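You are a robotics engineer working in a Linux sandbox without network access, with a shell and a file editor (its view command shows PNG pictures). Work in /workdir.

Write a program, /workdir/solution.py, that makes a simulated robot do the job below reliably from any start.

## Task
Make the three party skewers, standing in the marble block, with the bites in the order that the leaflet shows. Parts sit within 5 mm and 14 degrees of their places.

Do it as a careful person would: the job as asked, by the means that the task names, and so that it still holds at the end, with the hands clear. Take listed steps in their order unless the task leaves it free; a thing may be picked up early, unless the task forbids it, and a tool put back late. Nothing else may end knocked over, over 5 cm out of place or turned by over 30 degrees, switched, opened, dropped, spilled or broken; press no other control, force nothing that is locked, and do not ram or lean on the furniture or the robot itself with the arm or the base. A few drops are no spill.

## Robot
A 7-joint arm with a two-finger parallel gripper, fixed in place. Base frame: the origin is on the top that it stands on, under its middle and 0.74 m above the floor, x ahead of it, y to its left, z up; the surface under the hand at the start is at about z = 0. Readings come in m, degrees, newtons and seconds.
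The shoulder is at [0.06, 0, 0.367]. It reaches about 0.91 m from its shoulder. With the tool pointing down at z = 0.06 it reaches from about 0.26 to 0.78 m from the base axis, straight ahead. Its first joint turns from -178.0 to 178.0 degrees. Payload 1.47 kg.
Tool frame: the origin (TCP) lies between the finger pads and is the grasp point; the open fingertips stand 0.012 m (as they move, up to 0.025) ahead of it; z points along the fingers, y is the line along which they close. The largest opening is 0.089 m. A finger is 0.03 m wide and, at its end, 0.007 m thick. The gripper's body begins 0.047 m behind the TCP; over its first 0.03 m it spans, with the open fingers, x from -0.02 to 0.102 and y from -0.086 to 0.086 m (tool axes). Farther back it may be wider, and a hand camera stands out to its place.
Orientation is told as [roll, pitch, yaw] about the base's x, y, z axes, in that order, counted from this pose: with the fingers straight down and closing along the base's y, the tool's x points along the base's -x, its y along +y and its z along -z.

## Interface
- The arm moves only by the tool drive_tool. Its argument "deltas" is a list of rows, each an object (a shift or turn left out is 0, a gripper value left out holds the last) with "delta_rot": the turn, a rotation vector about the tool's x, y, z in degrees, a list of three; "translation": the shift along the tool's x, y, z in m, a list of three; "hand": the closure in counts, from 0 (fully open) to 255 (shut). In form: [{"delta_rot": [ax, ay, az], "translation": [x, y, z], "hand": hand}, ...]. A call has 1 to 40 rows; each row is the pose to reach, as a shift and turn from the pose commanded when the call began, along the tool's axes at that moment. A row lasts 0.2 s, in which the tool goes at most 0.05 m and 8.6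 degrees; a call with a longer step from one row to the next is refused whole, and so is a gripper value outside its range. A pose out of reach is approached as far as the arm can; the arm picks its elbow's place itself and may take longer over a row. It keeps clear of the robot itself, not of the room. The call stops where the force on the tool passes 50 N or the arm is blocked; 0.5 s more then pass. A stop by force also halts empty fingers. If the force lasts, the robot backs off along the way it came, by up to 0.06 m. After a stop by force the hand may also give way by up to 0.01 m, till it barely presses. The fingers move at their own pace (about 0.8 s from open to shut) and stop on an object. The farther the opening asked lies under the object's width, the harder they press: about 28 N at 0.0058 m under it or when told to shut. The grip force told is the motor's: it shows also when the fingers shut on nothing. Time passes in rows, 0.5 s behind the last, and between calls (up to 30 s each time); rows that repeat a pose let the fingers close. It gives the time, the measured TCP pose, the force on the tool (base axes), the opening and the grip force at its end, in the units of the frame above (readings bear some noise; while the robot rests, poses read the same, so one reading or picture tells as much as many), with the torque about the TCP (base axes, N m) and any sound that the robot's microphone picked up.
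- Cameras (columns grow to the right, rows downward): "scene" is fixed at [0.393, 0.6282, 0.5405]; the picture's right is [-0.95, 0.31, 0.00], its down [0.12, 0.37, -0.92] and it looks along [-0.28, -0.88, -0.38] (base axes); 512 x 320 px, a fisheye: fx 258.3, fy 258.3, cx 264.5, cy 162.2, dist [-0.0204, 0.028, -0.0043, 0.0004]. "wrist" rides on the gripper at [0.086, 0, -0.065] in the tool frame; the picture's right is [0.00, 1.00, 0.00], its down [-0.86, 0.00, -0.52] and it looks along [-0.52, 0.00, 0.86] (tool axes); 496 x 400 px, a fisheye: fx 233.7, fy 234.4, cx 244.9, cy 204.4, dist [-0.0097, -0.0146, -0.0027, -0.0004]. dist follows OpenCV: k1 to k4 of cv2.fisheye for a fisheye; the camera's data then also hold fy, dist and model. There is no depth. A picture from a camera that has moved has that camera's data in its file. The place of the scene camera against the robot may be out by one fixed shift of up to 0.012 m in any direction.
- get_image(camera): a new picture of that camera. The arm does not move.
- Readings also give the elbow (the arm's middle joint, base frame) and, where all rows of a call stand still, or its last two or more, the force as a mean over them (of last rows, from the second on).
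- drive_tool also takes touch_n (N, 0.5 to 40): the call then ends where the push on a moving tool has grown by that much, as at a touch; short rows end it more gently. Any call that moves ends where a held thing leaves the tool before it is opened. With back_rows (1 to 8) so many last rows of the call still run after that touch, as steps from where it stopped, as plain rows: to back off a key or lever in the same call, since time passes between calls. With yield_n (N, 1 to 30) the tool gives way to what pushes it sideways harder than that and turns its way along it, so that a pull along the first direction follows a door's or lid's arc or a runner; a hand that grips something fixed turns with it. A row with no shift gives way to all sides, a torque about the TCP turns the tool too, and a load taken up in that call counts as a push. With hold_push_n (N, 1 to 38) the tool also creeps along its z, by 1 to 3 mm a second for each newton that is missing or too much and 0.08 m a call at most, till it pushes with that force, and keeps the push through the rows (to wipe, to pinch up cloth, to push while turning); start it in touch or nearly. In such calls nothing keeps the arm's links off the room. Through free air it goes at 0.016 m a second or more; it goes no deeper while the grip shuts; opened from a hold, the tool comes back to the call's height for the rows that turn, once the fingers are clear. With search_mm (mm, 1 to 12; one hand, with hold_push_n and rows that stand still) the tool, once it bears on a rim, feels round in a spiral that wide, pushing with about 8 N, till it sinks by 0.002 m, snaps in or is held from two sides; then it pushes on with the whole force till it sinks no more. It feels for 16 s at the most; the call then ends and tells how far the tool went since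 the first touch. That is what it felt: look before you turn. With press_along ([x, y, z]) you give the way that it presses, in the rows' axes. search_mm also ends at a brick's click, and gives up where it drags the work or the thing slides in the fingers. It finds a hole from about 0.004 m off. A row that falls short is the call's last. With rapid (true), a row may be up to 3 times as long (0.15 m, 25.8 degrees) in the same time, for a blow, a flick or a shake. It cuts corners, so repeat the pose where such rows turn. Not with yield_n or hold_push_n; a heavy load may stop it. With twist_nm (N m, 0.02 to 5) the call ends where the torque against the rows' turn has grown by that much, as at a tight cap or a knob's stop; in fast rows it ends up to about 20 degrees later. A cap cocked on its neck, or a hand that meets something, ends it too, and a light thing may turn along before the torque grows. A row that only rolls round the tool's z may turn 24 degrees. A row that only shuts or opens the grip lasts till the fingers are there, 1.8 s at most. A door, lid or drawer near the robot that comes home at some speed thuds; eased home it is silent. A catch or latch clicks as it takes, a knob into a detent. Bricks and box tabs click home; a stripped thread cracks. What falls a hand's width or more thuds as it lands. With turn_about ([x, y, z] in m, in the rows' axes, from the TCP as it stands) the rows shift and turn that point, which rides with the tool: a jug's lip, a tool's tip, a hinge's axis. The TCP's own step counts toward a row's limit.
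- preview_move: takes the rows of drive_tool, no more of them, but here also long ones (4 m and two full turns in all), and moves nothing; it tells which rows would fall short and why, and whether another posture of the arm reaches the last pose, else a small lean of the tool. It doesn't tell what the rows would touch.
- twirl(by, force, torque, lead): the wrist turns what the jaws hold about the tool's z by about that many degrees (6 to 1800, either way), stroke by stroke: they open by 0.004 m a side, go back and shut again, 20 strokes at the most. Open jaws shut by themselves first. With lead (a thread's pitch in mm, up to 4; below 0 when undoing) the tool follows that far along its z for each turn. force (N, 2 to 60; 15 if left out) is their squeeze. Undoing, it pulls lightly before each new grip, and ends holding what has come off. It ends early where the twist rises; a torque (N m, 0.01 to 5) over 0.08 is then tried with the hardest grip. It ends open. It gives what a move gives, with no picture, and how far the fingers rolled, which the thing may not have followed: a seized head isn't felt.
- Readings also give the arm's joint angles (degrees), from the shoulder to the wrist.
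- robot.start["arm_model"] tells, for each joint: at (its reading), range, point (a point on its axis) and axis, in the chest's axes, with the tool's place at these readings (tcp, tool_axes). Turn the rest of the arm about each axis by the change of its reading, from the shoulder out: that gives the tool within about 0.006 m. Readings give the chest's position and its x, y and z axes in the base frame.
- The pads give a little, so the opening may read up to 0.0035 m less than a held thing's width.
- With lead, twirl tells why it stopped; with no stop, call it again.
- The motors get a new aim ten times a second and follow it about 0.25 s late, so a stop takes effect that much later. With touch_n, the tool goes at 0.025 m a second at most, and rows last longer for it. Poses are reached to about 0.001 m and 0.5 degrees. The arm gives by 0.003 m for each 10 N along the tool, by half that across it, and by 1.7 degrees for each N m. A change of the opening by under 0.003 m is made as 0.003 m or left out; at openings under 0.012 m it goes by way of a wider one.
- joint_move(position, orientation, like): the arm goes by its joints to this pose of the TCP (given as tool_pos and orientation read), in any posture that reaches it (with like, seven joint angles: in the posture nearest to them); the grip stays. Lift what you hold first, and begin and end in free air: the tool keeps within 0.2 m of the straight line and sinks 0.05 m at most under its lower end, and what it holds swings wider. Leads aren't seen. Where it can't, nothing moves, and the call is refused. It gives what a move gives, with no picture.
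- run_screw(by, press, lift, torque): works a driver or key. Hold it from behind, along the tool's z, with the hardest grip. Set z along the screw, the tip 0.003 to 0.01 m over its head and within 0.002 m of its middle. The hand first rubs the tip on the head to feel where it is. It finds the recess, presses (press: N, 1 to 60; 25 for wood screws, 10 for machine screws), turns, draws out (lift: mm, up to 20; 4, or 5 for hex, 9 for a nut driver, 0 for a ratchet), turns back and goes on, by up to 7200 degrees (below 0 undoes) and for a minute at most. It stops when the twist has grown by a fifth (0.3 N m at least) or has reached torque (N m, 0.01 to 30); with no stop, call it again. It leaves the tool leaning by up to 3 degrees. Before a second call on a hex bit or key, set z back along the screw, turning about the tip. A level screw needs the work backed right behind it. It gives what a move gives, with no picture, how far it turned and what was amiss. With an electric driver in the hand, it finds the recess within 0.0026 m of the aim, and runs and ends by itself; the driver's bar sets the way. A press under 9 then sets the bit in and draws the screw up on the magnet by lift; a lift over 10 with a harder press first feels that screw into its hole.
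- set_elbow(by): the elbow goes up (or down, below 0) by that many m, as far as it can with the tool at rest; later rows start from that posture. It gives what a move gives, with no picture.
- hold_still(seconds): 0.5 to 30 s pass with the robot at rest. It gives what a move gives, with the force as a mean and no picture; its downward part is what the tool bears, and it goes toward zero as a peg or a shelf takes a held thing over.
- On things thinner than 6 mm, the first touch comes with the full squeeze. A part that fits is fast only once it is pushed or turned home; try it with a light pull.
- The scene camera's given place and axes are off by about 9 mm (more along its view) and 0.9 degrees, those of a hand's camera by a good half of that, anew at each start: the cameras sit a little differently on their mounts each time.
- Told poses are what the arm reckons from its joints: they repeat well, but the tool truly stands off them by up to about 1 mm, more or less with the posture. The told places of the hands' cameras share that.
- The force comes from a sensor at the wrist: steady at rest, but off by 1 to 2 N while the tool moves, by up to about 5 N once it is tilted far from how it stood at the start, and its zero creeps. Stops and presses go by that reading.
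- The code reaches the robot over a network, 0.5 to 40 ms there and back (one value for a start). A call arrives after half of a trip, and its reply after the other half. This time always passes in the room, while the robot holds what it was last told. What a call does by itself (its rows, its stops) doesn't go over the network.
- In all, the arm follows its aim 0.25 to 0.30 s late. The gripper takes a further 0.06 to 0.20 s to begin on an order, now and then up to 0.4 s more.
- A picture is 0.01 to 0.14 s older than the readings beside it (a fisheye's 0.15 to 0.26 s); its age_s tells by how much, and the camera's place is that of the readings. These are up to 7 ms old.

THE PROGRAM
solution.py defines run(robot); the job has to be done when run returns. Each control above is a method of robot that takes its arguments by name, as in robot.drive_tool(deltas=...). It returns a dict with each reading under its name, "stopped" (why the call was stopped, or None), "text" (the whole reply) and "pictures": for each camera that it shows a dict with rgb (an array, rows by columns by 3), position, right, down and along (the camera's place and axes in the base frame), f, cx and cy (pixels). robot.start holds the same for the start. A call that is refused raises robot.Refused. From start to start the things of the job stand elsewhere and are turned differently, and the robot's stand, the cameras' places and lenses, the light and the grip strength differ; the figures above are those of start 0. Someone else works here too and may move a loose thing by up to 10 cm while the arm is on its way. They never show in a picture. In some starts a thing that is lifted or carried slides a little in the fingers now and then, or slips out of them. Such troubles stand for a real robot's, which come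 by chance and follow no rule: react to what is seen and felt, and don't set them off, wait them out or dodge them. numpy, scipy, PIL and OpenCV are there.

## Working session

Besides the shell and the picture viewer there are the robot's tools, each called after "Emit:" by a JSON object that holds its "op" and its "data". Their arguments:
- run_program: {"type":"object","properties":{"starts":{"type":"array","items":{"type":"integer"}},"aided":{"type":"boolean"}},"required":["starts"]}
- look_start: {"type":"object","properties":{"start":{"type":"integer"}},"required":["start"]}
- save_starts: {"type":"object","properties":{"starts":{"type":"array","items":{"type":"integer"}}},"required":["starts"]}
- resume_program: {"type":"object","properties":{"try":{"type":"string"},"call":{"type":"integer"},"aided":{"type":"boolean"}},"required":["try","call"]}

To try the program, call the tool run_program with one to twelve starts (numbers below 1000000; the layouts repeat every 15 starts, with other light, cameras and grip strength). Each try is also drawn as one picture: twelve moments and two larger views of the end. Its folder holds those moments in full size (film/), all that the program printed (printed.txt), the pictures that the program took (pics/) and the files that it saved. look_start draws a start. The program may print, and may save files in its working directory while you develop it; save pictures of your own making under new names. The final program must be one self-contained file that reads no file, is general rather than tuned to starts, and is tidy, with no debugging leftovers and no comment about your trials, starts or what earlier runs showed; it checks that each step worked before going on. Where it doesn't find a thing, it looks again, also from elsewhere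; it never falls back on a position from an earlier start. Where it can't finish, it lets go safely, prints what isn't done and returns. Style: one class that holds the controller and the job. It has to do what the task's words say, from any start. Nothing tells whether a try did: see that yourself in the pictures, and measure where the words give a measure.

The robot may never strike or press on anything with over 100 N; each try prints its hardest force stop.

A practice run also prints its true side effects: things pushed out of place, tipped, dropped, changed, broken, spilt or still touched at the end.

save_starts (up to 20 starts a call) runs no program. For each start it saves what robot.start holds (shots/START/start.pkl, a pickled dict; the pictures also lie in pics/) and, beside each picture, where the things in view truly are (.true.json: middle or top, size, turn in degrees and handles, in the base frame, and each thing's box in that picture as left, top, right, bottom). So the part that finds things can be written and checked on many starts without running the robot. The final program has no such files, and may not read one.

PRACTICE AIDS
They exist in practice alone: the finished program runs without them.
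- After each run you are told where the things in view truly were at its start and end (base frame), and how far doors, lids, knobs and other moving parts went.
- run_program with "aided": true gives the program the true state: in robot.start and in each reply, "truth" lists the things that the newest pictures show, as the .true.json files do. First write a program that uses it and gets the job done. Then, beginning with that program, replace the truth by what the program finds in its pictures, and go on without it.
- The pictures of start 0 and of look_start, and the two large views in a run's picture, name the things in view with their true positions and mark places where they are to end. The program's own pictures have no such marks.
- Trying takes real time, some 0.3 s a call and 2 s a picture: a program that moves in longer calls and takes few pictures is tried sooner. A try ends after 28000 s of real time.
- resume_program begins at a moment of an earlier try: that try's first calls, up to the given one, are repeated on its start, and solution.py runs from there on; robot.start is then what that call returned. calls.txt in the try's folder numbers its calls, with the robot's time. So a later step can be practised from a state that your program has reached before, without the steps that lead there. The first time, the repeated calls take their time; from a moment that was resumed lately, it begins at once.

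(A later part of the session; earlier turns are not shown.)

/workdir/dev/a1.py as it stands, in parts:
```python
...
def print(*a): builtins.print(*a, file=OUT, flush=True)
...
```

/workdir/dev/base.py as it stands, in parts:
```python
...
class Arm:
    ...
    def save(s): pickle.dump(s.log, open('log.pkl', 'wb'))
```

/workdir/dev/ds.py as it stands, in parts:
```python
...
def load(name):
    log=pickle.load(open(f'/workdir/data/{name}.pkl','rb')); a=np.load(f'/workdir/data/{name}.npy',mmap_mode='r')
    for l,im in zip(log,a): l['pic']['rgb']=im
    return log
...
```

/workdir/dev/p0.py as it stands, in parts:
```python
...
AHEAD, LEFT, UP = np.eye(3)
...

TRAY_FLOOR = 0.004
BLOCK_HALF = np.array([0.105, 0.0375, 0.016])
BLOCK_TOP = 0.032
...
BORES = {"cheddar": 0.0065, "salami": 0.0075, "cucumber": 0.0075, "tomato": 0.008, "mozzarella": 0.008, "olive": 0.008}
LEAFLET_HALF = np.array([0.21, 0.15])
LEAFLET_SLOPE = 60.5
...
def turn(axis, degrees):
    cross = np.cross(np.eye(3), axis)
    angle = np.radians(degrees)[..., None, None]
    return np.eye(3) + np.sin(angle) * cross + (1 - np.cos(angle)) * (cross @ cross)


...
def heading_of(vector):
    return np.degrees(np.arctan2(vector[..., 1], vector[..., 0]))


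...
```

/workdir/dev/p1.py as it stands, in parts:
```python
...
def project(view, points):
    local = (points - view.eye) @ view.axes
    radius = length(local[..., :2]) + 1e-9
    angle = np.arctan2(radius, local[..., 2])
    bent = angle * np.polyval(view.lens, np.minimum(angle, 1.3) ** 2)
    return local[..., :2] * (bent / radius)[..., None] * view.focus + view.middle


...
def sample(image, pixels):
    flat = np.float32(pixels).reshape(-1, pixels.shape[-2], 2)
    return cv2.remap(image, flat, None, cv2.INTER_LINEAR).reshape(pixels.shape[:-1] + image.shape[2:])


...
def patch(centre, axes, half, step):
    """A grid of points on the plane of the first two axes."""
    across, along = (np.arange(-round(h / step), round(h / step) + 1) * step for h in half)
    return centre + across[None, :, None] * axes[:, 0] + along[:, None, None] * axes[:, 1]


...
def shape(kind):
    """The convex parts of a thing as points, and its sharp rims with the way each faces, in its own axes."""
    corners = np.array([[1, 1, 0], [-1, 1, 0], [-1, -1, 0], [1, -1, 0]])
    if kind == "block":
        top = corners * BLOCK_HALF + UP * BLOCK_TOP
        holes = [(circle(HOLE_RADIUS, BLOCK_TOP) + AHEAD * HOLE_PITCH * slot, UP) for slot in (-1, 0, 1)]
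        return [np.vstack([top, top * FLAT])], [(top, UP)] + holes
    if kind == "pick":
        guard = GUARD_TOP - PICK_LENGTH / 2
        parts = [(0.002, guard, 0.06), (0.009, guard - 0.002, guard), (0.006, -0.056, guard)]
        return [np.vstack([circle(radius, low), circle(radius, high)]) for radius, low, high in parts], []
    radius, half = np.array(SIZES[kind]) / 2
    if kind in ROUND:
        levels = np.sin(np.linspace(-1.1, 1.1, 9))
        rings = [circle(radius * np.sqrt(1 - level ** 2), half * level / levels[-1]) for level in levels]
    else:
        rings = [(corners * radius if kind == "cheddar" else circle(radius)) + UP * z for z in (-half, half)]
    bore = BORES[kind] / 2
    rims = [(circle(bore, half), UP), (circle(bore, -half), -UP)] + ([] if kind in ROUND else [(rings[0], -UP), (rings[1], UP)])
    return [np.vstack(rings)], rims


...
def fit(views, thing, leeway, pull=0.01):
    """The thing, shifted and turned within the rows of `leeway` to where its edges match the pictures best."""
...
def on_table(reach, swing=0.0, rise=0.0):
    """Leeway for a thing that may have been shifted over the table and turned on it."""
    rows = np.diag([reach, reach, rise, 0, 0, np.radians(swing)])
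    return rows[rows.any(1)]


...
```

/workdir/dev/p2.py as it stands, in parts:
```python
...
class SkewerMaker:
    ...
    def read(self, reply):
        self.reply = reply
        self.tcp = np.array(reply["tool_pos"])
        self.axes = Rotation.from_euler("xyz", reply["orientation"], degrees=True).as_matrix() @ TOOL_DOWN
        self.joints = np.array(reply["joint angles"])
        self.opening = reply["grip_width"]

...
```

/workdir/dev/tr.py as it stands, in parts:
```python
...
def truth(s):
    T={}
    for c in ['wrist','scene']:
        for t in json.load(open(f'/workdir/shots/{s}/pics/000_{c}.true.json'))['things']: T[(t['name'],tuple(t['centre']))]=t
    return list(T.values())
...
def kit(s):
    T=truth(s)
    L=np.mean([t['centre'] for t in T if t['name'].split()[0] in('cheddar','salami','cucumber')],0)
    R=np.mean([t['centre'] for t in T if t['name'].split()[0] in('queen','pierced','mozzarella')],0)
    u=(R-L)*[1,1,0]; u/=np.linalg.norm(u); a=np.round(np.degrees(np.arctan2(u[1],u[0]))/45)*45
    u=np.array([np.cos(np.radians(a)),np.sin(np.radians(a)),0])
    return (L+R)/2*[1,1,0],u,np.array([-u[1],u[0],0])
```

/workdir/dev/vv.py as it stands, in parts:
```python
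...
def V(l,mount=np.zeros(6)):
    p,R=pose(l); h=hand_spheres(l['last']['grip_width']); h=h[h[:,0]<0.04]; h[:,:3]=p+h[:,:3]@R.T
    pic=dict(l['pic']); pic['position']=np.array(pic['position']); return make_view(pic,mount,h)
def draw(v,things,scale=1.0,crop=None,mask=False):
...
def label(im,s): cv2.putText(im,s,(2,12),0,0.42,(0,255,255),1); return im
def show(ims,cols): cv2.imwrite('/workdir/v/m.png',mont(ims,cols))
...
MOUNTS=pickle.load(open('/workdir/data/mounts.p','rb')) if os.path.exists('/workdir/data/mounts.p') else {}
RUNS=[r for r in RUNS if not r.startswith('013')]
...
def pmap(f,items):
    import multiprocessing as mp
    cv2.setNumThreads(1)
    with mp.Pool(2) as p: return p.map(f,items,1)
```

```bash
cd /workdir; cat dev/a1.py; cat dev/vv.py dev/ds.py dev/pack.py
```

```text
import pickle, time, builtins
OUT=open('out.txt','w')
def print(*a): builtins.print(*a, file=OUT, flush=True)
np.set_printoptions(precision=4, suppress=True, linewidth=200)
NAMES={'cheddar cube':'cheddar','salami chunk':'salami','cucumber chunk':'cucumber','pierced tomato':'tomato','mozzarella pearl':'mozzarella','queen olive':'olive','party pick':'pick'}
RECIPE=[['cucumber','mozzarella','tomato','olive'],['salami','cheddar','cucumber','tomato'],['cheddar','salami','mozzarella','olive']]
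VIEW = np.array([-0.516, 0, 0.857])

class Aided(SkewerMaker):
    def read(self, reply):
        SkewerMaker.read(self, reply)
        if 'heard' in reply.get('text', '') or reply.get('stopped'):
            print('   !!', reply['clock'], reply.get('stopped'), [l for l in reply['text'].split('\n') if 'heard' in l], reply['tool_pos'], reply['ft_force'], reply['grip_width'], reply['gripper_force'])

    def pic(self, tag, **info):
        r = self.robot.get_image(camera='wrist')
        self.truth = r['truth']
        self.log.append(dict(tag=tag, pic=r['pictures']['wrist'], truth=r['truth'], last={k: v for k, v in self.reply.items() if k not in ('pictures', 'truth')}, aim=(self.aim, self.aim_axes),
                             skewers=[None if s is None else list(s) for s in self.skewers], **info))
        for t in r['truth']:
            if t['name'] == 'marble block':
                c = np.array(t['centre']) * FLAT
                if self.block and length(c - self.block.centre) > 0.003: print('   BLOCK MOVED', c - self.block.centre, tag)
                self.block = Record(centre=c, heading=t['yaw'] if not self.block else self.block.heading + wrap(t['yaw'] - self.block.heading, 180))
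        return r['truth']

    def seen(self, kind, near):
        c = [t for t in self.truth if NAMES.get(t['name']) == kind]
        return min(c, key=lambda t: length(np.array(t['centre']) - near), default=None)

    def merge(self):
        for t in self.truth:
            if t['name'] in NAMES and not any(l.kind == NAMES[t['name']] and length(l.centre - t['centre']) < 0.02 for l in self.loose):
                self.loose.append(Record(kind=NAMES[t['name']], centre=np.array(t['centre']), frame=turn(UP, t['yaw']), floor=0.004))

    def view(self, point, distance, headings, tilts, lowest=0.0):
        axes = np.concatenate([attitude(np.array(headings, float), t) for t in tilts])
        tcp = point - axes @ (CAMERA_IN_TOOL + distance * VIEW)
        tcp[:, 2] = np.maximum(tcp[:, 2], lowest)
        cost, joints = self.rate(tcp, axes, np.zeros(3), self.opening)
        cost += np.abs(joints - self.joints).max(1) / 100
        if np.isfinite(cost.min()):
            self.travel(joints[cost.argmin()]); self.read(self.robot.hold_still(seconds=0.5))
            return True

    def survey(self):
        self.truth = self.robot.start['truth']; self.merge()
        b = [t for t in self.truth if t['name'] == 'marble block']
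        self.drive(self.aim * FLAT + UP * 0.33)
        centre = np.array(b[0]['centre']) * FLAT if b else np.array([0.4, 0, 0])
        h = b[0]['yaw'] if b else 0
        self.view(centre, 0.4, h + np.array([90, -90, 75, -75, 105, -105]), (20,), 0.32); self.pic('over'); self.merge()
        h = np.round(np.median([t['yaw'] for t in self.truth if t['name'] in NAMES]) / 45) * 45
        self.leaflet = Record(foot=self.block.centre + compass(h + 90) * 0.18, heading=h)
        self.block.heading = self.leaflet.heading + wrap(self.block.heading - self.leaflet.heading, 180)
        flat = turn(UP, self.leaflet.heading)
        for side in (-1, 1):
            self.view(self.block.centre + flat @ [0.27 * side, 0, 0], 0.3, np.arange(0, 360, 30), (20,), 0.2); self.pic('tray'); self.merge()
        panel = self.leaflet.foot + flat @ turn(AHEAD, LEAFLET_SLOPE) @ [0.05, 0.08, 0]
        self.view(panel, 0.22, self.leaflet.heading + np.array([-90, -75, -105, -60, -120]), (-20,-10)); self.pic('leaflet')
        for h, t, d in ((270, 0, .2), (270, 35, .17), (180, 15, .2), (90, 0, .2), (90, -25, .2), (0, 15, .2)):
            if self.view(self.block.centre + UP * 0.03, d, self.block.heading + h + np.array([0, -20, 20]), (t,)): self.pic('cal')
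        print(len(self.loose), 'things', self.reply['clock'])

    def report(self, tag):
        th = self.held; believed = self.tcp + self.axes @ th.grip; t = self.seen(th.kind, believed)
        if t is None: print('  ', tag, 'not seen'); return None
        print('  ', tag, 't', self.reply['clock'], 'true-believed world', np.round((t['centre'] - believed) * 1000, 1), 'tool', np.round(self.axes.T @ (t['centre'] - believed) * 1000, 1), 'tilt', t['tilt'], 'yaw', t['yaw'], 'w', self.opening, self.reply['gripper_force'], 'z', t['centre'][2])
        return t

    def take(self, kind, slot):
        for attempt in range(3):
            thing = min((t for t in self.loose if t.kind == kind), key=lambda t: length(t.centre - self.block.centre))
            plans = self.plan_grasp(thing, slot)
            if not plans: raise Setback('no plan')
            plan = plans[0]
            print(kind, slot, thing.centre, 'tilt', plan.tilt, 'cost', round(plan.cost, 1), 'J', np.round(plan.joints))
            self.set_opening(plan.opening); self.travel(plan.joints)
            print('   J err', np.round(self.joints - plan.joints, 1), 'pos err', np.round((self.tcp - self.aim) * 1000, 1))
            self.pic('pre', kind=kind, tilt=plan.tilt); t = self.seen(kind, thing.centre)
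            moved = length(t['centre'] - thing.centre)
            if moved > 0.003: print('   MOVED', t, thing.centre)
            thing.centre, thing.frame = np.array(t['centre']), turn(UP, t['yaw'])
            if moved > 0.003: continue
            goal = thing.centre - plan.axes @ plan.grip
            self.drive(goal + plan.rise * 0.4); self.drive(goal, step=0.006, touch_n=4)
            print('   J', np.round(self.joints), 'pos err', np.round((self.tcp - goal) * 1000, 1))
            self.pic('at', kind=kind, tilt=plan.tilt); t = self.seen(kind, thing.centre)
            if t is not None and length(t['centre'] - thing.centre) > 0.004:
                print('   MOVED LATE', t); thing.centre = np.array(t['centre']); self.drive(goal + plan.rise); continue
            width = dict(pick=0, cucumber=0.0292, salami=0.0267, cheddar=0.0205, mozzarella=0.0227, tomato=0.0229, olive=0.0169)[kind]
            t0 = self.reply['clock']; self.set_opening(width); f0 = (round(self.reply['clock'] - t0, 1), self.opening, self.reply['gripper_force']); self.read(self.robot.hold_still(seconds=0.5))
            print('   GRIP', kind, round(width, 4), f0, self.opening, self.reply['gripper_force'])
            thing.grip, thing.in_hand, thing.tilt = plan.grip, plan.axes.T @ thing.frame, plan.tilt
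            self.held = thing; self.pic('grip', kind=kind, tilt=plan.tilt, grip=plan.grip); self.report('grip')
            up = self.aim + (UP * 0.04 if kind == 'pick' else plan.rise); ok = self.drive(up, step=0.012) or self.drive(up, step=0.012)
            self.pic('lift', kind=kind, tilt=plan.tilt, grip=plan.grip); self.report('lift')
            if not ok: raise Setback('lift ' + str(self.reply['stopped']))
            return plan
        raise Setback('moved')

    def place(self, plan, slot):
        th = self.held; kind = th.kind; place = self.plan_place(kind, slot, th.grip, th.tilt)
        try: self.travel(place.joints)
        except Setback as e:
            if self.reply['gripper_force'] < 1.5 or (kind == 'pick' and self.opening < 0.002): raise
            self.travel(place.joints)
        info = dict(kind=kind, tilt=th.tilt, grip=plan.grip, slot=slot)
        self.pic('over', **info); t = self.report('over')
        if t is not None and length(t['centre'] - self.tcp) > 0.08: raise Setback('lost')
        if t is not None and length(self.axes.T @ (t['centre'] - self.tcp) - th.grip) > 0.0025: th.grip = self.axes.T @ (t['centre'] - self.tcp); print('   SLID')
        target = self.hole(slot)
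        if kind == 'pick':
            top = BLOCK_TOP + PICK_LENGTH / 2
            self.drive(target + UP * (top + 0.004) - self.aim_axes @ th.grip); self.pic('near', **info)
            for off in ([0, 0], [1, 0], [0, 1], [-1, 0], [0, -1], [1, 1], [-1, 1], [-1, -1], [1, -1]):
                self.drive(target + np.r_[off, 0] * 0.0013 + UP * (top + 0.004) - self.aim_axes @ th.grip)
                self.drive(self.aim - UP * 0.031, step=0.004, touch_n=3)
                z = (self.tcp + self.axes @ th.grip)[2] - PICK_LENGTH / 2; print('   probe', off, 'foot z', round(z, 4))
                if z < 0.014: break
                self.drive(self.aim + UP * 0.004)
        else:
            tip = self.seen('pick', target + UP * 0.078); print('   pick', np.round((tip['centre'] - target) * 1000, 1), tip['tilt'])
            over = target + UP * (PICK_TIP + 0.006 + SIZES[kind][1] / 2) - self.aim_axes @ th.grip
            self.drive(over); pass
            ok = self.drive(self.aim - UP * (SIZES[kind][1] + 0.016), step=0.004, touch_n=3)
            self.pic('in', **info); self.report('in')
            if not ok: raise Setback('hit tip')
            low = self.lowest(kind, slot, th.grip, th.tilt)
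            self.drive(target + UP * low - self.aim_axes @ th.grip, step=0.005, touch_n=3)
        self.pic('down', **info); self.report('down')
        self.set_opening(0.024 if kind == 'pick' else SIZES[kind][0] + 0.012)
        self.loose = [t for t in self.loose if t is not th]; self.held = None
        if kind == 'pick': self.skewers[slot] = []
        else: self.skewers[slot].append(kind)
        self.drive(self.aim * FLAT + UP * (PICK_TIP + 0.04)); self.pic('done', **info)
        t = self.seen(kind, target + UP * (0.078 if kind == 'pick' else self.stack_top(slot))); print('   done', t and (np.round((t['centre'] - target) * 1000, 1), t['tilt'], round(wrap(t['yaw'] - self.block.heading, 90))))

    def job(self):
        self.log = []
        self.survey()
        for kind, slot in [('pick', k) for k in range(3)] + [(RECIPE[k][l], k) for l in range(4) for k in range(3)]:
            for attempt in range(2):
                if kind != 'pick' and self.skewers[slot] is None: break
                try:
                    self.place(self.take(kind, slot), slot); break
                except Setback as e:
                    print('  SETBACK', e); th = self.held
                    self.pic('setback', kind=kind)
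                    if th is None: break
                    here = self.tcp.copy(); self.drive(self.aim * FLAT + UP * max(self.aim[2], 0.2)); self.pic('setback2', kind=kind)
                    print('  ', [t for t in self.truth if NAMES.get(t['name']) == kind])
                    if self.reply['gripper_force'] > 1 and self.opening > 0.002: return
                    self.held = None; self.loose = [t for t in self.loose if t is not th]
                    self.set_opening(0.08); self.view(here * FLAT, 0.4, np.arange(0, 360, 30), (20,), 0.3); self.pic('search', kind=kind)
                    print('  ', [t for t in self.truth if NAMES.get(t['name']) == kind])
                    lost = [t for t in self.truth if NAMES.get(t['name']) == kind and not any(length(l.centre - t['centre']) < 0.01 for l in self.loose) and t['centre'][2] < 0.05]
                    if lost:
                        print('   LOST AT', lost[0], 'from', here)
                        for h in (0, 90, 180, 270):
                            if self.view(np.array(lost[0]['centre']), 0.2, h + np.array([0, -20, 20]), (0, 10), 0.08): self.pic('lost', kind=kind)
                    self.truth = [t for t in self.truth if t['tilt'] < 10 and t['centre'][2] < 0.02]; self.merge()
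                    if not any(t.kind == kind for t in self.loose): break
        self.view(self.block.centre + UP * 0.08, 0.22, self.block.heading + np.array([-90, -75, -105]), (-20, -10)); self.pic('end')

def run(robot):
    m = Aided(robot)
    try: m.job()
    finally: pickle.dump(m.log, open('log.pkl', 'wb'))
import sys; sys.path.insert(0,'/workdir/dev')
exec(open('/workdir/dev/p0.py').read()+open('/workdir/dev/p1.py').read())
from ds import *
from mont import mont
import time
np.set_printoptions(precision=2,suppress=True,linewidth=200)
def pose(l):
    r=l['last']; return np.array(r['tool_pos']),Rotation.from_euler('xyz',r['orientation'],degrees=True).as_matrix()@TOOL_DOWN
def V(l,mount=np.zeros(6)):
    p,R=pose(l); h=hand_spheres(l['last']['grip_width']); h=h[h[:,0]<0.04]; h[:,:3]=p+h[:,:3]@R.T
    pic=dict(l['pic']); pic['position']=np.array(pic['position']); return make_view(pic,mount,h)
def draw(v,things,scale=1.0,crop=None,mask=False):
    im=np.uint8(v.rgb[:,:,::-1]).copy()
    if mask: im[v.free<.5]=im[v.free<.5]//2+np.uint8([100,0,100])
    o=np.zeros(2)
    if crop is not None:
        o=np.clip(np.int32(project(v,things[0].centre))-crop//2,0,[496-crop,400-crop]); im=im[o[1]:o[1]+crop,o[0]:o[0]+crop]
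    im=cv2.resize(im,None,fx=scale,fy=scale,interpolation=cv2.INTER_CUBIC)
    for t,c in zip(things,[(0,255,0)]+[(255,0,255)]*30):
        for p in outline(v,t)[1]: cv2.circle(im,np.int32((p-o+.5)*scale).tolist(),1 if scale>2 else 0,c,-1)
    return im
def label(im,s): cv2.putText(im,s,(2,12),0,0.42,(0,255,255),1); return im
def show(ims,cols): cv2.imwrite('/workdir/v/m.png',mont(ims,cols))
import os
MOUNTS=pickle.load(open('/workdir/data/mounts.p','rb')) if os.path.exists('/workdir/data/mounts.p') else {}
RUNS=[r for r in RUNS if not r.startswith('013')]
def thing_of(t):
    k=NAMES.get(t['name'],'block'); c=np.array(t['centre'],float)
    if k=='block': c=c*FLAT
    elif c[2]<0.02: c[2]=0.004+SIZES[k][1]/2
    return Record(kind=k,centre=c,frame=turn(UP,t['yaw']))
def nearest(l,kind,p):
    c=[t for t in l['truth'] if NAMES.get(t['name'])==kind]
    return min(c,key=lambda t:length(np.array(t['centre'])-p),default=None)
def pmap(f,items):
    import multiprocessing as mp
    cv2.setNumThreads(1)
    with mp.Pool(2) as p: return p.map(f,items,1)
import pickle,glob,numpy as np
NAMES={'cheddar cube':'cheddar','salami chunk':'salami','cucumber chunk':'cucumber','pierced tomato':'tomato','mozzarella pearl':'mozzarella','queen olive':'olive','party pick':'pick'}
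RUNS=[f.split('/')[-1][:-4] for f in sorted(glob.glob('/workdir/data/0*.pkl'))]
def load(name):
    log=pickle.load(open(f'/workdir/data/{name}.pkl','rb')); a=np.load(f'/workdir/data/{name}.npy',mmap_mode='r')
    for l,im in zip(log,a): l['pic']['rgb']=im
    return log
def block_truth(l):
    b=[t for t in l['truth'] if t['name']=='marble block']
    return b[0] if b else None
import pickle,glob,os,numpy as np,sys
for f in sorted(glob.glob('/workdir/runs/01[1237]_start*/log.pkl')):
    name=f.split('/')[-2]; out=f'/workdir/data/{name}'
    if os.path.exists(out+'.pkl'): continue
    log=pickle.load(open(f,'rb'))
    np.save(out+'.npy',np.stack([l['pic'].pop('rgb') for l in log])); pickle.dump(log,open(out+'.pkl','wb'))
```

```bash
cd /workdir; cat dev/t_bite.py dev/t_cal.py dev/t_block.py dev/mont.py dev/t_plan.py; ls data runs; df -h /workdir | tail -1; ls runs/017* | head -30
```

```text
from vv import *
def job(r):
    log=load(r); out=[]; rng=np.random.default_rng(1)
    for i,l in enumerate(log):
        if l['tag'] in('pre','at','grip'):
            p,R=pose(l); t=nearest(l,l['kind'],p+R[:,2]*(0.08 if l['tag']=='pre' else 0.02))
            if t is None: continue
            th=thing_of(t); v=V(l,MOUNTS[r]); g=Record(**vars(th)); g.centre=th.centre+rng.uniform(-.003,.003,3)*FLAT
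            f=fit([v],g,on_table(0.006,8 if th.kind=='cheddar' else 0))
            h=compass(heading_of(R[:,1])); e=f.centre-th.centre
            out.append((r,i,th.kind,l['tag'],l['tilt']>=0,f.support,e@np.cross(h,UP)*1000,e@h*1000,f))
    return out
if __name__=='__main__':
    O=sum(pmap(job,RUNS),[]); pickle.dump(O,open('/workdir/data/bite.p','wb'))
    for k in SIZES:
        for s in(True,False):
            line=[]
            for tag in('pre','at','grip'):
                a=np.array([o[5:8] for o in O if o[2:5]==(k,tag,s)])
                if len(a): line.append('%s n%d sup %.2f/%.2f x %+.1f±%.1f (%.1f) y %+.1f±%.1f'%(tag,len(a),a[:,0].min(),np.median(a[:,0]),a[:,1].mean(),a[:,1].std(),abs(a[:,1]).max(),a[:,2].mean(),a[:,2].std()))
            if line: print(k[:5],'+' if s else '-',' | '.join(line))
    W=sorted(O,key=lambda o:-np.hypot(o[6],o[7]))[:18]; ims=[]
    for o in W:
        l=load(o[0])[o[1]]; v=V(l,MOUNTS[o[0]]); ims.append(label(draw(v,[o[8]],3,100),'%s %d %s %.2f %.1f %.1f'%(o[0][9:],o[1],o[3],*o[5:8])))
    show(ims,6)
from vv import *
M={}
marks=np.array([[x,y,BLOCK_TOP] for x in(-.09,0,.09) for y in(-.03,.03)])
for r in RUNS:
    log=load(r); L=[l for l in log if l['tag'] in('cal',)]+[log[0]]; L=L[-1:]+L[:-1]; views=[V(l) for l in L]; t0=time.time()
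    bt=block_truth(L[0]); S=[]; b=Record(centre=np.array(bt['centre'])*FLAT,frame=turn(UP,bt['yaw']))
    for v in views:
        n=find_block(v,b.centre,0.1); 
        if n.frame[:,0]@b.frame[:,0]<0: n.frame=n.frame@turn(UP,180)
        b=n; S.append(n)
    s0=[round(s.support,2) for s in S]
    m,res,pl=solve_mount(views,S,marks); views2=[mounted(v,m) for v in views]
    S2=[fit([v],fit([v],Record(kind='block',centre=s.centre*FLAT,frame=s.frame),on_table(0.012,2)),on_table(0.002,1,0.003)) for v,s in zip(views2,S)]
    m2,res2,pl=solve_mount(views2,S2,marks); mt=m+m2; M[r]=mt; bt=block_truth(L[-1])
    print(r[4:],len(L),'sup',min(s0),round(min(s.support for s in S2),2),'m',mt[:3]*1000,np.degrees(mt[3:]),'d',m2[:3]*1000,'res %.2f %.2f'%(res,res2),'blk',(pl[:2]-bt['centre'][:2])*1000,round(wrap(pl[2]-bt['yaw'],180),1),'%.0fs'%(time.time()-t0))
pickle.dump(M,open('/workdir/data/mounts.p','wb'))
from vv import *
from tr import start, truth
ims=[];t0=time.time()
for s in range(55):
    st=start(s); l=dict(pic=st['pictures']['wrist'],last=st); v=V(l); b=find_block(v,v.eye+v.axes[:,2]*0.3,0.4)
    t=[t for t in truth(s%15) if t['name']=='marble block'][0]; e=(b.centre-np.array(t['centre'])*FLAT)*1000
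    print(s,round(b.score,2),round(b.support,2),e.round(0),round(wrap(heading_of(b.frame[:,0])-t['yaw'],180),1),end=' | ' if s%3<2 else '\n')
    if length(e)>20 or s<2: ims.append(label(draw(v,[b],0.9,mask=True),str(s)))
print(time.time()-t0); show(ims[:12],4)
import sys,pickle,cv2,numpy as np
def mont(ims,cols,scale=1.0):
    H=max(i.shape[0] for i in ims);W=max(i.shape[1] for i in ims)
    out=np.zeros((H*((len(ims)+cols-1)//cols),W*cols,3),np.uint8)
    for k,i in enumerate(ims):
        out[(k//cols)*H:(k//cols)*H+i.shape[0],(k%cols)*W:(k%cols)*W+i.shape[1]]=i
    return cv2.resize(out,None,fx=scale,fy=scale,interpolation=cv2.INTER_CUBIC)
if __name__=='__main__':
    log=pickle.load(open(sys.argv[1]+'/log.pkl','rb'))
    idx=eval(sys.argv[2]); cols=int(sys.argv[3]); sc=float(sys.argv[4])
    ims=[]
    for k in idx:
        im=log[k]['pic']['rgb'][:,:,::-1].copy()
        if len(sys.argv)>5:
            x0,y0,x1,y1=eval(sys.argv[5]); im=im[y0:y1,x0:x1].copy()
        im=cv2.resize(im,None,fx=sc,fy=sc,interpolation=cv2.INTER_CUBIC)
        cv2.putText(im,f"{k} {log[k]['tag']}",(3,14),0,0.45,(0,255,255),1); ims.append(im)
    cv2.imwrite('/workdir/v/m.png',mont(ims,cols))
import sys,time; sys.path.insert(0,'/workdir/dev')
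from m2 import *; from tr import *
NAMES={'cheddar cube':'cheddar','salami chunk':'salami','cucumber chunk':'cucumber','pierced tomato':'tomato','mozzarella pearl':'mozzarella','queen olive':'olive','party pick':'pick'}
RECIPE=[['cucumber','mozzarella','tomato','olive'],['salami','cheddar','cucumber','tomato'],['cheddar','salami','mozzarella','olive']]
def alltruth(s):
    T=[]
    for k in range(s%15,55,15):
        for t in truth(k):
            if not any(x['name']==t['name'] and np.linalg.norm(np.subtract(x['centre'],t['centre']))<0.01 for x in T): T.append(t)
    return T
if __name__=='__main__':
  for s in eval(sys.argv[1]):
    st=start(s); M=SkewerMaker(Record(start=st)); T=alltruth(s); o,u,v=kit(s)
    b=[t for t in T if t['name']=='marble block'][0]
    M.block=Record(centre=np.array(b['centre'])*[1,1,0],heading=b['yaw']); M.leaflet=Record(foot=o+0.18*v,heading=heading_of(u))
    M.loose=[Record(kind=NAMES[t['name']],centre=np.array(t['centre']),frame=turn(UP,t['yaw']),floor=0.004) for t in T if t['name'] in NAMES]
    out=[];t0=time.time()
    for kind,slot in [('pick',k) for k in range(3)]+[(RECIPE[k][l],k) for l in range(4) for k in range(3)]:
        c=[t for t in M.loose if t.kind==kind]
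        if not c: continue
        th=min(c,key=lambda t:np.linalg.norm(t.centre-M.block.centre)); P=M.plan_grasp(th,slot)
        if not P: out.append(f'{kind[:4]} NONE {th.centre[:2]}')
        else:
            p=P[0]; M.opening=p.opening; r1=M.route(p.joints); M.joints=p.joints; M.held=th; th.grip=p.grip; th.in_hand=attitude(0,p.tilt).T; r2=M.route(p.place.joints); M.joints=p.place.joints; M.held=None
            out.append(f'{kind[:4]} c{p.cost:.1f}/{p.place.cost:.1f} t{p.tilt} s{p.place.swing} r{len(r1) if r1 else None}{len(r2) if r2 else None}')
            if kind=='pick':
                tp,ax,_,_=M.forward(M.joints[None]); M.joints=M.inverse(tp+UP*0.02,ax,M.joints[None])[0][0]
        M.loose=[t for t in M.loose if t is not th]
        if kind=='pick': M.skewers[slot]=[]
        else: M.skewers[slot].append(kind)
    print(s,round(time.time()-t0,1),' | '.join(out))
data:
011_start10.npy
011_start10.pkl
012_start19.npy
012_start19.pkl
012_start2.npy
012_start2.pkl
012_start31.npy
012_start31.pkl
012_start33.npy
012_start33.pkl
012_start6.npy
012_start6.pkl
012_start8.npy
012_start8.pkl
013_start31.npy
013_start31.pkl
017_start105.npy
017_start105.pkl
017_start106.npy
017_start106.pkl
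017_start107.npy
017_start107.pkl
017_start108.npy
017_start108.pkl
017_start109.npy
017_start109.pkl
017_start110.npy
017_start110.pkl
017_start111.npy
017_start111.pkl
017_start112.npy
017_start112.pkl
017_start114.npy
017_start114.pkl
017_start116.npy
017_start116.pkl
017_start118.npy
017_start118.pkl
017_start119.npy
017_start119.pkl
bite.p
col.npy
mounts.p

runs:
002_start5
003_start12
004_start0
005_start0
006_start0
007_start0
010_start10
011_start10
012_start19
012_start2
012_start31
012_start33
012_start6
012_start8
013_start31
014_start0
014_start12
014_start3
014_start5
015_start0
015_start12
015_start3
015_start5
016_start0
016_start12
016_start3
016_start5
017_start105
017_start106
017_start107
017_start108
017_start109
017_start110
017_start111
017_start112
017_start114
017_start116
017_start118
017_start119
/dev/vda        252G  4.9G   77G   7% /
runs/017_start105:
calls.txt
film
film.png
log.pkl
out.txt
pics
printed.txt
solution.py

runs/017_start106:
calls.txt
film
film.png
log.pkl
out.txt
pics
printed.txt
solution.py

runs/017_start107:
calls.txt
film
film.png
log.pkl
out.txt
pics
printed.txt
solution.py
```

```bash
cd /workdir; cat > dev/t_show.py <<'EOF'
from vv import *
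import sys
name=RUNS[int(sys.argv[1])]; tags=sys.argv[2].split(',')
log=load(name)
ims=[label(np.uint8(l['pic']['rgb'][:,:,::-1]).copy(),f"{i} {l['tag']} {l.get('kind','')}") for i,l in enumerate(log) if l['tag'] in tags][:int(sys.argv[3])]
show(ims,int(sys.argv[4])); print(name)
EOF
cd dev; python t_show.py 3 over,tray,leaflet,cal 6 3
```

```text
012_start31
```

View /workdir/v/m.png

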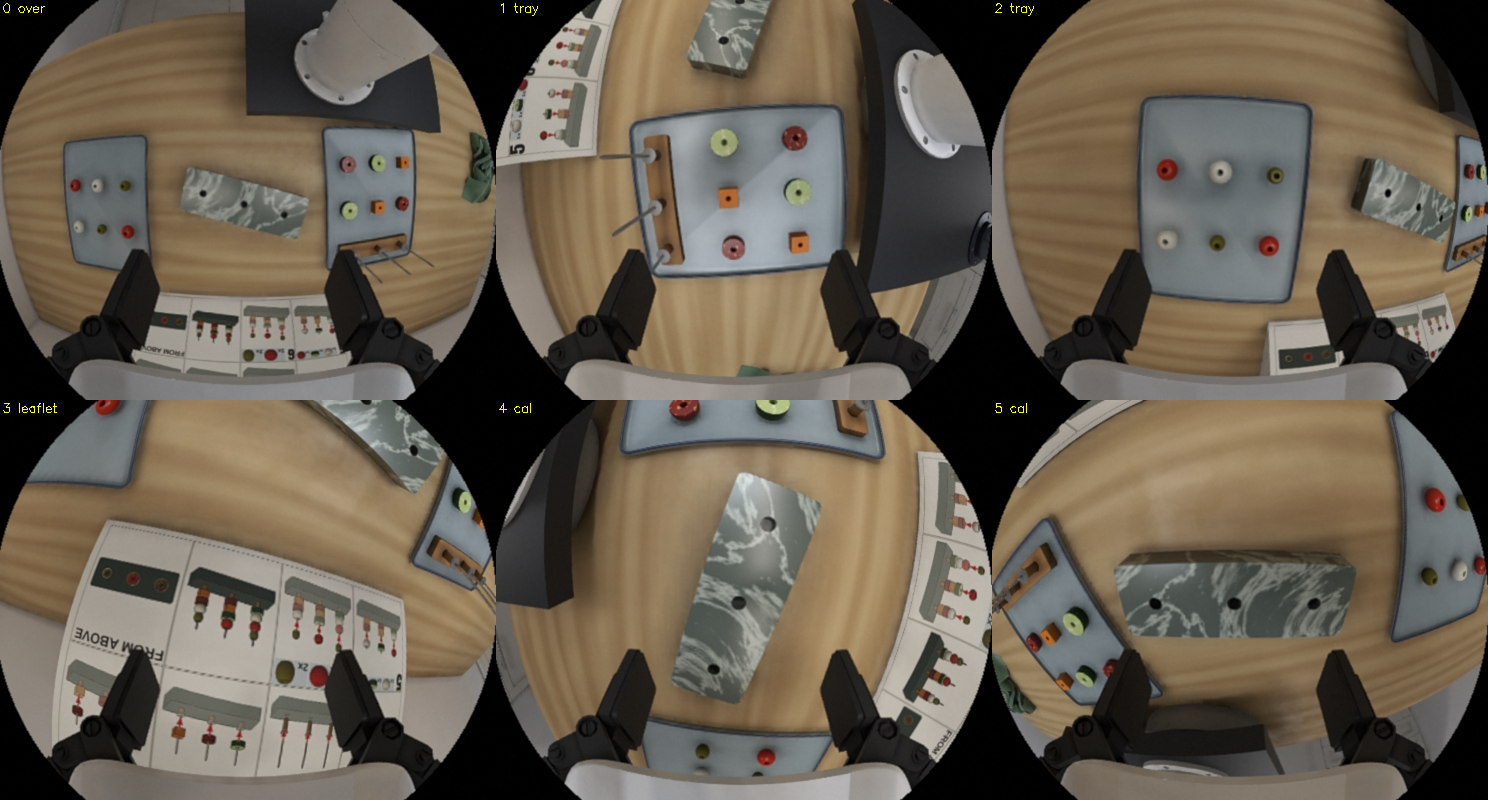

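```bash
cd /workdir/dev; cat tr.py; cat > t_leaf0.py <<'EOF'
from vv import *
from tr import kit, truth
ims=[]
for r in RUNS[:12]:
    log=load(r); s=int(r.split('start')[1]); l=[l for l in log if l['tag']=='leaflet'][0]; v=V(l,MOUNTS[r])
    t=[t for t in l['truth'] if 'leaf' in t['name'] or 'sheet' in t['name'] or 'manual' in t['name']]
    if r==RUNS[0]: print([ (t['name']) for t in l['truth']]); print([t for t in log[0]['truth'] if 'tray' in t['name'] or 'holder' in t['name']]); print(t)
EOF
python t_leaf0.py; python - <<'EOF'
import json,glob
names=set()
for f in glob.glob('/workdir/shots/*/pics/*.true.json'):
    d=json.load(open(f))
    d=d if isinstance(d,list) else d.get('things',d)
    for t in d: names.add(t['name'])
print(names)
EOF
```

```text
import json, pickle, numpy as np
def truth(s):
    T={}
    for c in ['wrist','scene']:
        for t in json.load(open(f'/workdir/shots/{s}/pics/000_{c}.true.json'))['things']: T[(t['name'],tuple(t['centre']))]=t
    return list(T.values())
def start(s): return pickle.load(open(f'/workdir/shots/{s}/start.pkl','rb'))
def kit(s):
    T=truth(s)
    L=np.mean([t['centre'] for t in T if t['name'].split()[0] in('cheddar','salami','cucumber')],0)
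    R=np.mean([t['centre'] for t in T if t['name'].split()[0] in('queen','pierced','mozzarella')],0)
    u=(R-L)*[1,1,0]; u/=np.linalg.norm(u); a=np.round(np.degrees(np.arctan2(u[1],u[0]))/45)*45
    u=np.array([np.cos(np.radians(a)),np.sin(np.radians(a)),0])
    return (L+R)/2*[1,1,0],u,np.array([-u[1],u[0],0])
['marble block', 'party pick', 'cucumber chunk', 'mozzarella pearl', 'pierced tomato', 'queen olive', 'party pick', 'salami chunk', 'cheddar cube', 'cucumber chunk', 'pierced tomato', 'party pick', 'cheddar cube', 'salami chunk', 'mozzarella pearl', 'queen olive']
[]
[]
{'pick tray', 'marble block', 'bite tray', 'cheddar cube', 'mozzarella pearl', 'party pick', 'salami chunk', 'cucumber chunk', 'queen olive', 'pierced tomato'}
```

```bash
cd /workdir/dev; python - <<'EOF'
from tr import *
for s in range(15):
    o,u,v=kit(s); a=np.degrees(np.arctan2(u[1],u[0]))
    out=[]
    for k in range(s,55,15):
        for t in truth(k):
            if 'tray' in t['name'] or 'block' in t['name']:
                c=np.array(t['centre'])-o; x=(t['name'][:4],round(c@u,3),round(c@v,3),round((t['yaw']-a+90)%180-90),t['size'] if s==0 else '')
                if x not in out: out.append(x)
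    print(s,o.round(2),a,'o.v',round(o@v,2),'o.u',round(o@u,2),out)
EOF
```

```text
0 [0.28 0.35 0.  ] -90.0 o.v 0.28 o.u -0.35 [('marb', np.float64(-0.01), np.float64(0.005), -11, [0.21, 0.075, 0.032]), ('marb', np.float64(-0.009), np.float64(0.005), -11, [0.21, 0.075, 0.032])]
1 [ 0.26 -0.15  0.  ] -90.0 o.v 0.26 o.u 0.15 [('marb', np.float64(-0.016), np.float64(0.012), -16, '')]
2 [ 0.44 -0.05  0.  ] -45.0 o.v 0.28 o.u 0.35 [('marb', np.float64(-0.017), np.float64(-0.024), 10, '')]
3 [0.45 0.07 0.  ] -135.0 o.v 0.26 o.u -0.37 [('marb', np.float64(0.006), np.float64(-0.009), -6, ''), ('marb', np.float64(0.006), np.float64(-0.008), -6, '')]
4 [ 0.45 -0.06  0.  ] -45.0 o.v 0.27 o.u 0.36 [('marb', np.float64(-0.005), np.float64(0.012), -28, '')]
5 [ 0.47 -0.09  0.  ] -45.0 o.v 0.27 o.u 0.4 [('marb', np.float64(-0.013), np.float64(0.012), 1, '')]
6 [0.45 0.28 0.  ] 0.0 o.v 0.28 o.u 0.45 [('marb', np.float64(0.002), np.float64(0.003), -7, '')]
7 [ 0.45 -0.04  0.  ] -45.0 o.v 0.29 o.u 0.34 [('marb', np.float64(-0.009), np.float64(-0.025), 2, '')]
8 [0.26 0.15 0.  ] -90.0 o.v 0.26 o.u -0.15 [('marb', np.float64(0.003), np.float64(0.022), -24, '')]
9 [ 0.45 -0.06  0.  ] -45.0 o.v 0.28 o.u 0.37 [('marb', np.float64(-0.012), np.float64(-0.011), -16, '')]
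10 [ 0.44 -0.06  0.  ] -45.0 o.v 0.27 o.u 0.36 [('marb', np.float64(-0.003), np.float64(-0.008), -6, '')]
11 [ 0.47 -0.08  0.  ] -45.0 o.v 0.28 o.u 0.39 [('marb', np.float64(0.001), np.float64(-0.005), -12, '')]
12 [ 0.28 -0.36  0.  ] -90.0 o.v 0.28 o.u 0.36 [('marb', np.float64(-0.025), np.float64(0.003), -12, ''), ('bite', np.float64(0.263), np.float64(0.012), 5, ''), ('pick', np.float64(-0.264), np.float64(0.025), 0, '')]
13 [0.27 0.35 0.  ] -90.0 o.v 0.27 o.u -0.35 [('marb', np.float64(-0.005), np.float64(-0.016), 3, '')]
14 [ 0.47 -0.09  0.  ] -45.0 o.v 0.27 o.u 0.39 [('marb', np.float64(-0.006), np.float64(-0.005), -14, '')]
```

```bash
cd /workdir/dev; python - <<'EOF'
import re
s=open('p1.py').read()
s=s.replace('''    if kind == "pick":
        guard''','''    if kind == "tray":
        return [corners * TRAY_HALF + UP * TRAY_RIM], []
    if kind == "leaflet":
        return [(corners + LEFT) * LEAFLET_HALF @ turn(AHEAD, LEAFLET_SLOPE).T], []
    if kind == "pick":
        guard''')
open('p1.py','w').write(s)
s=open('p0.py').read()
s=s.replace('TRAY_FLOOR = 0.004\n','TRAY_HALF = np.array([0.11, 0.14, 0.0])\nTRAY_FLOOR, TRAY_RIM = 0.004, 0.011\n').replace('LEAFLET_HALF = np.array([0.21, 0.15])','LEAFLET_HALF = np.array([0.21, 0.15, 0.0])')
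open('p0.py','w').write(s)
EOF
cat > t_leaf0.py <<'EOF'
from vv import *
from tr import kit, truth
def job(r):
    log=load(r); s=int(r.split('start')[1]); l=[l for l in log if l['tag']=='leaflet'][0]; v=V(l,MOUNTS[r]); v0=V(log[0],MOUNTS[r])
    o,u,w=kit(s%15); g=Record(kind='leaflet',centre=o+0.185*w,frame=turn(UP,heading_of(u)))
    f=fit([v,v0],g,on_table(0.03,7)); f=fit([v,v0],f,on_table(0.01,2,0.005))
    ax=f.frame@turn(AHEAD,LEAFLET_SLOPE); grid=patch(f.centre+ax@[0.06,0.08,0],ax*[1,-1,1],(0.09,0.075),0.0005)
    im=np.uint8(np.clip(sample(v.rgb,project(v,grid)),0,255))[:,:,::-1].copy()
    d=f.centre-o
    return label(im,'%s %.2f %.3f %.3f %.3f %.1f'%(r[4:],f.support,d@u,d@w,d[2],heading_of(f.frame[:,0])-heading_of(u))),draw(v,[f],0.7)
O=pmap(job,RUNS)
show([o[0] for o in O],5)
EOF
python t_leaf0.py
```

```text
(no output)
```

View /workdir/v/m.png

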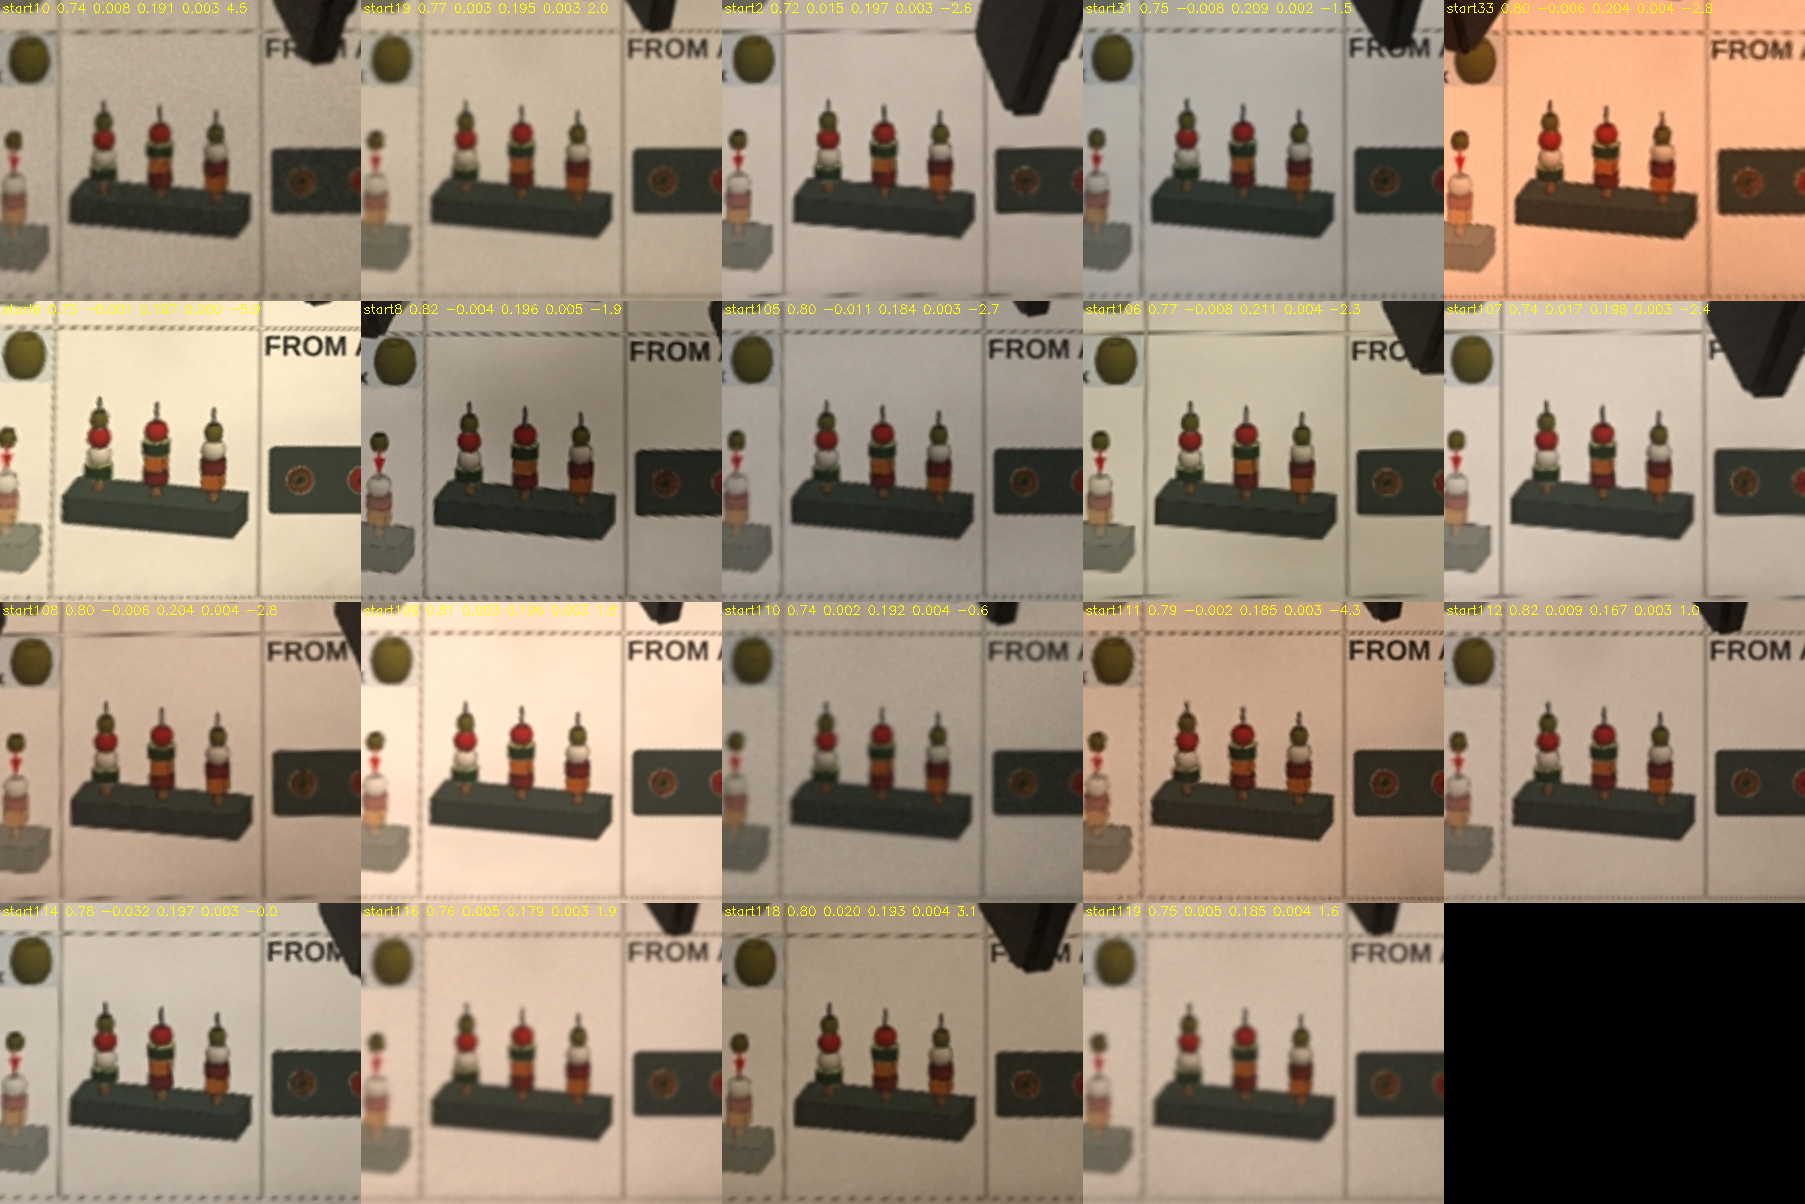

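```bash
cd /workdir/dev; cat > t_leaf1.py <<'EOF'
from vv import *
from tr import kit, truth
def job(r):
    log=load(r); s=int(r.split('start')[1]); l=[l for l in log if l['tag']=='leaflet'][0]; v=V(l,MOUNTS[r]); v0=V(log[0],MOUNTS[r])
    o,u,w=kit(s%15); g=Record(kind='leaflet',centre=o+0.185*w+UP*.003,frame=turn(UP,heading_of(u)))
    f=fit([v,v0],g,on_table(0.03,7)); f=fit([v,v0],f,on_table(0.01,2,0.005))
    ax=f.frame@turn(AHEAD,LEAFLET_SLOPE); grid=patch(f.centre+ax@[0.05,0.07,0],ax*[1,-1,1],(0.06,0.05),0.0005)
    im=sample(v.rgb,project(v,grid)); im/=np.median(im[5:40,30:-30].reshape(-1,3),0)
    return im,f
O=pmap(job,RUNS); pickle.dump({r:o[1] for r,o in zip(RUNS,O)},open('/workdir/data/leaflets.p','wb'))
ref=O[3][0]; A=[]
for im,f in O:
    (dx,dy),_=cv2.phaseCorrelate(1-ref.mean(2),1-im.mean(2),cv2.createHanningWindow(ref.shape[1::-1],cv2.CV_32F))
    A.append(cv2.warpAffine(im,np.float32([[1,0,-dx],[0,1,-dy]]),ref.shape[1::-1],borderMode=cv2.BORDER_REPLICATE))
A=np.array(A); np.save('/workdir/data/leafA.npy',A); m=A.mean(0)
im=cv2.resize(np.uint8(np.clip(m*220,0,255))[:,:,::-1],None,fx=5,fy=5,interpolation=cv2.INTER_CUBIC)
for k in range(0,241,20): cv2.putText(im,str(k),(k*5,12),0,0.4,(255,0,0),1); cv2.line(im,(k*5+2,0),(k*5+2,1000),(255,200,0),1)
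for k in range(0,201,20): cv2.putText(im,str(k),(0,k*5),0,0.4,(255,0,0),1); cv2.line(im,(0,k*5+2),(1200,k*5+2),(255,200,0),1)
cv2.imwrite('/workdir/v/m.png',im)
EOF
python t_leaf1.py
```

```text
(no output)
```

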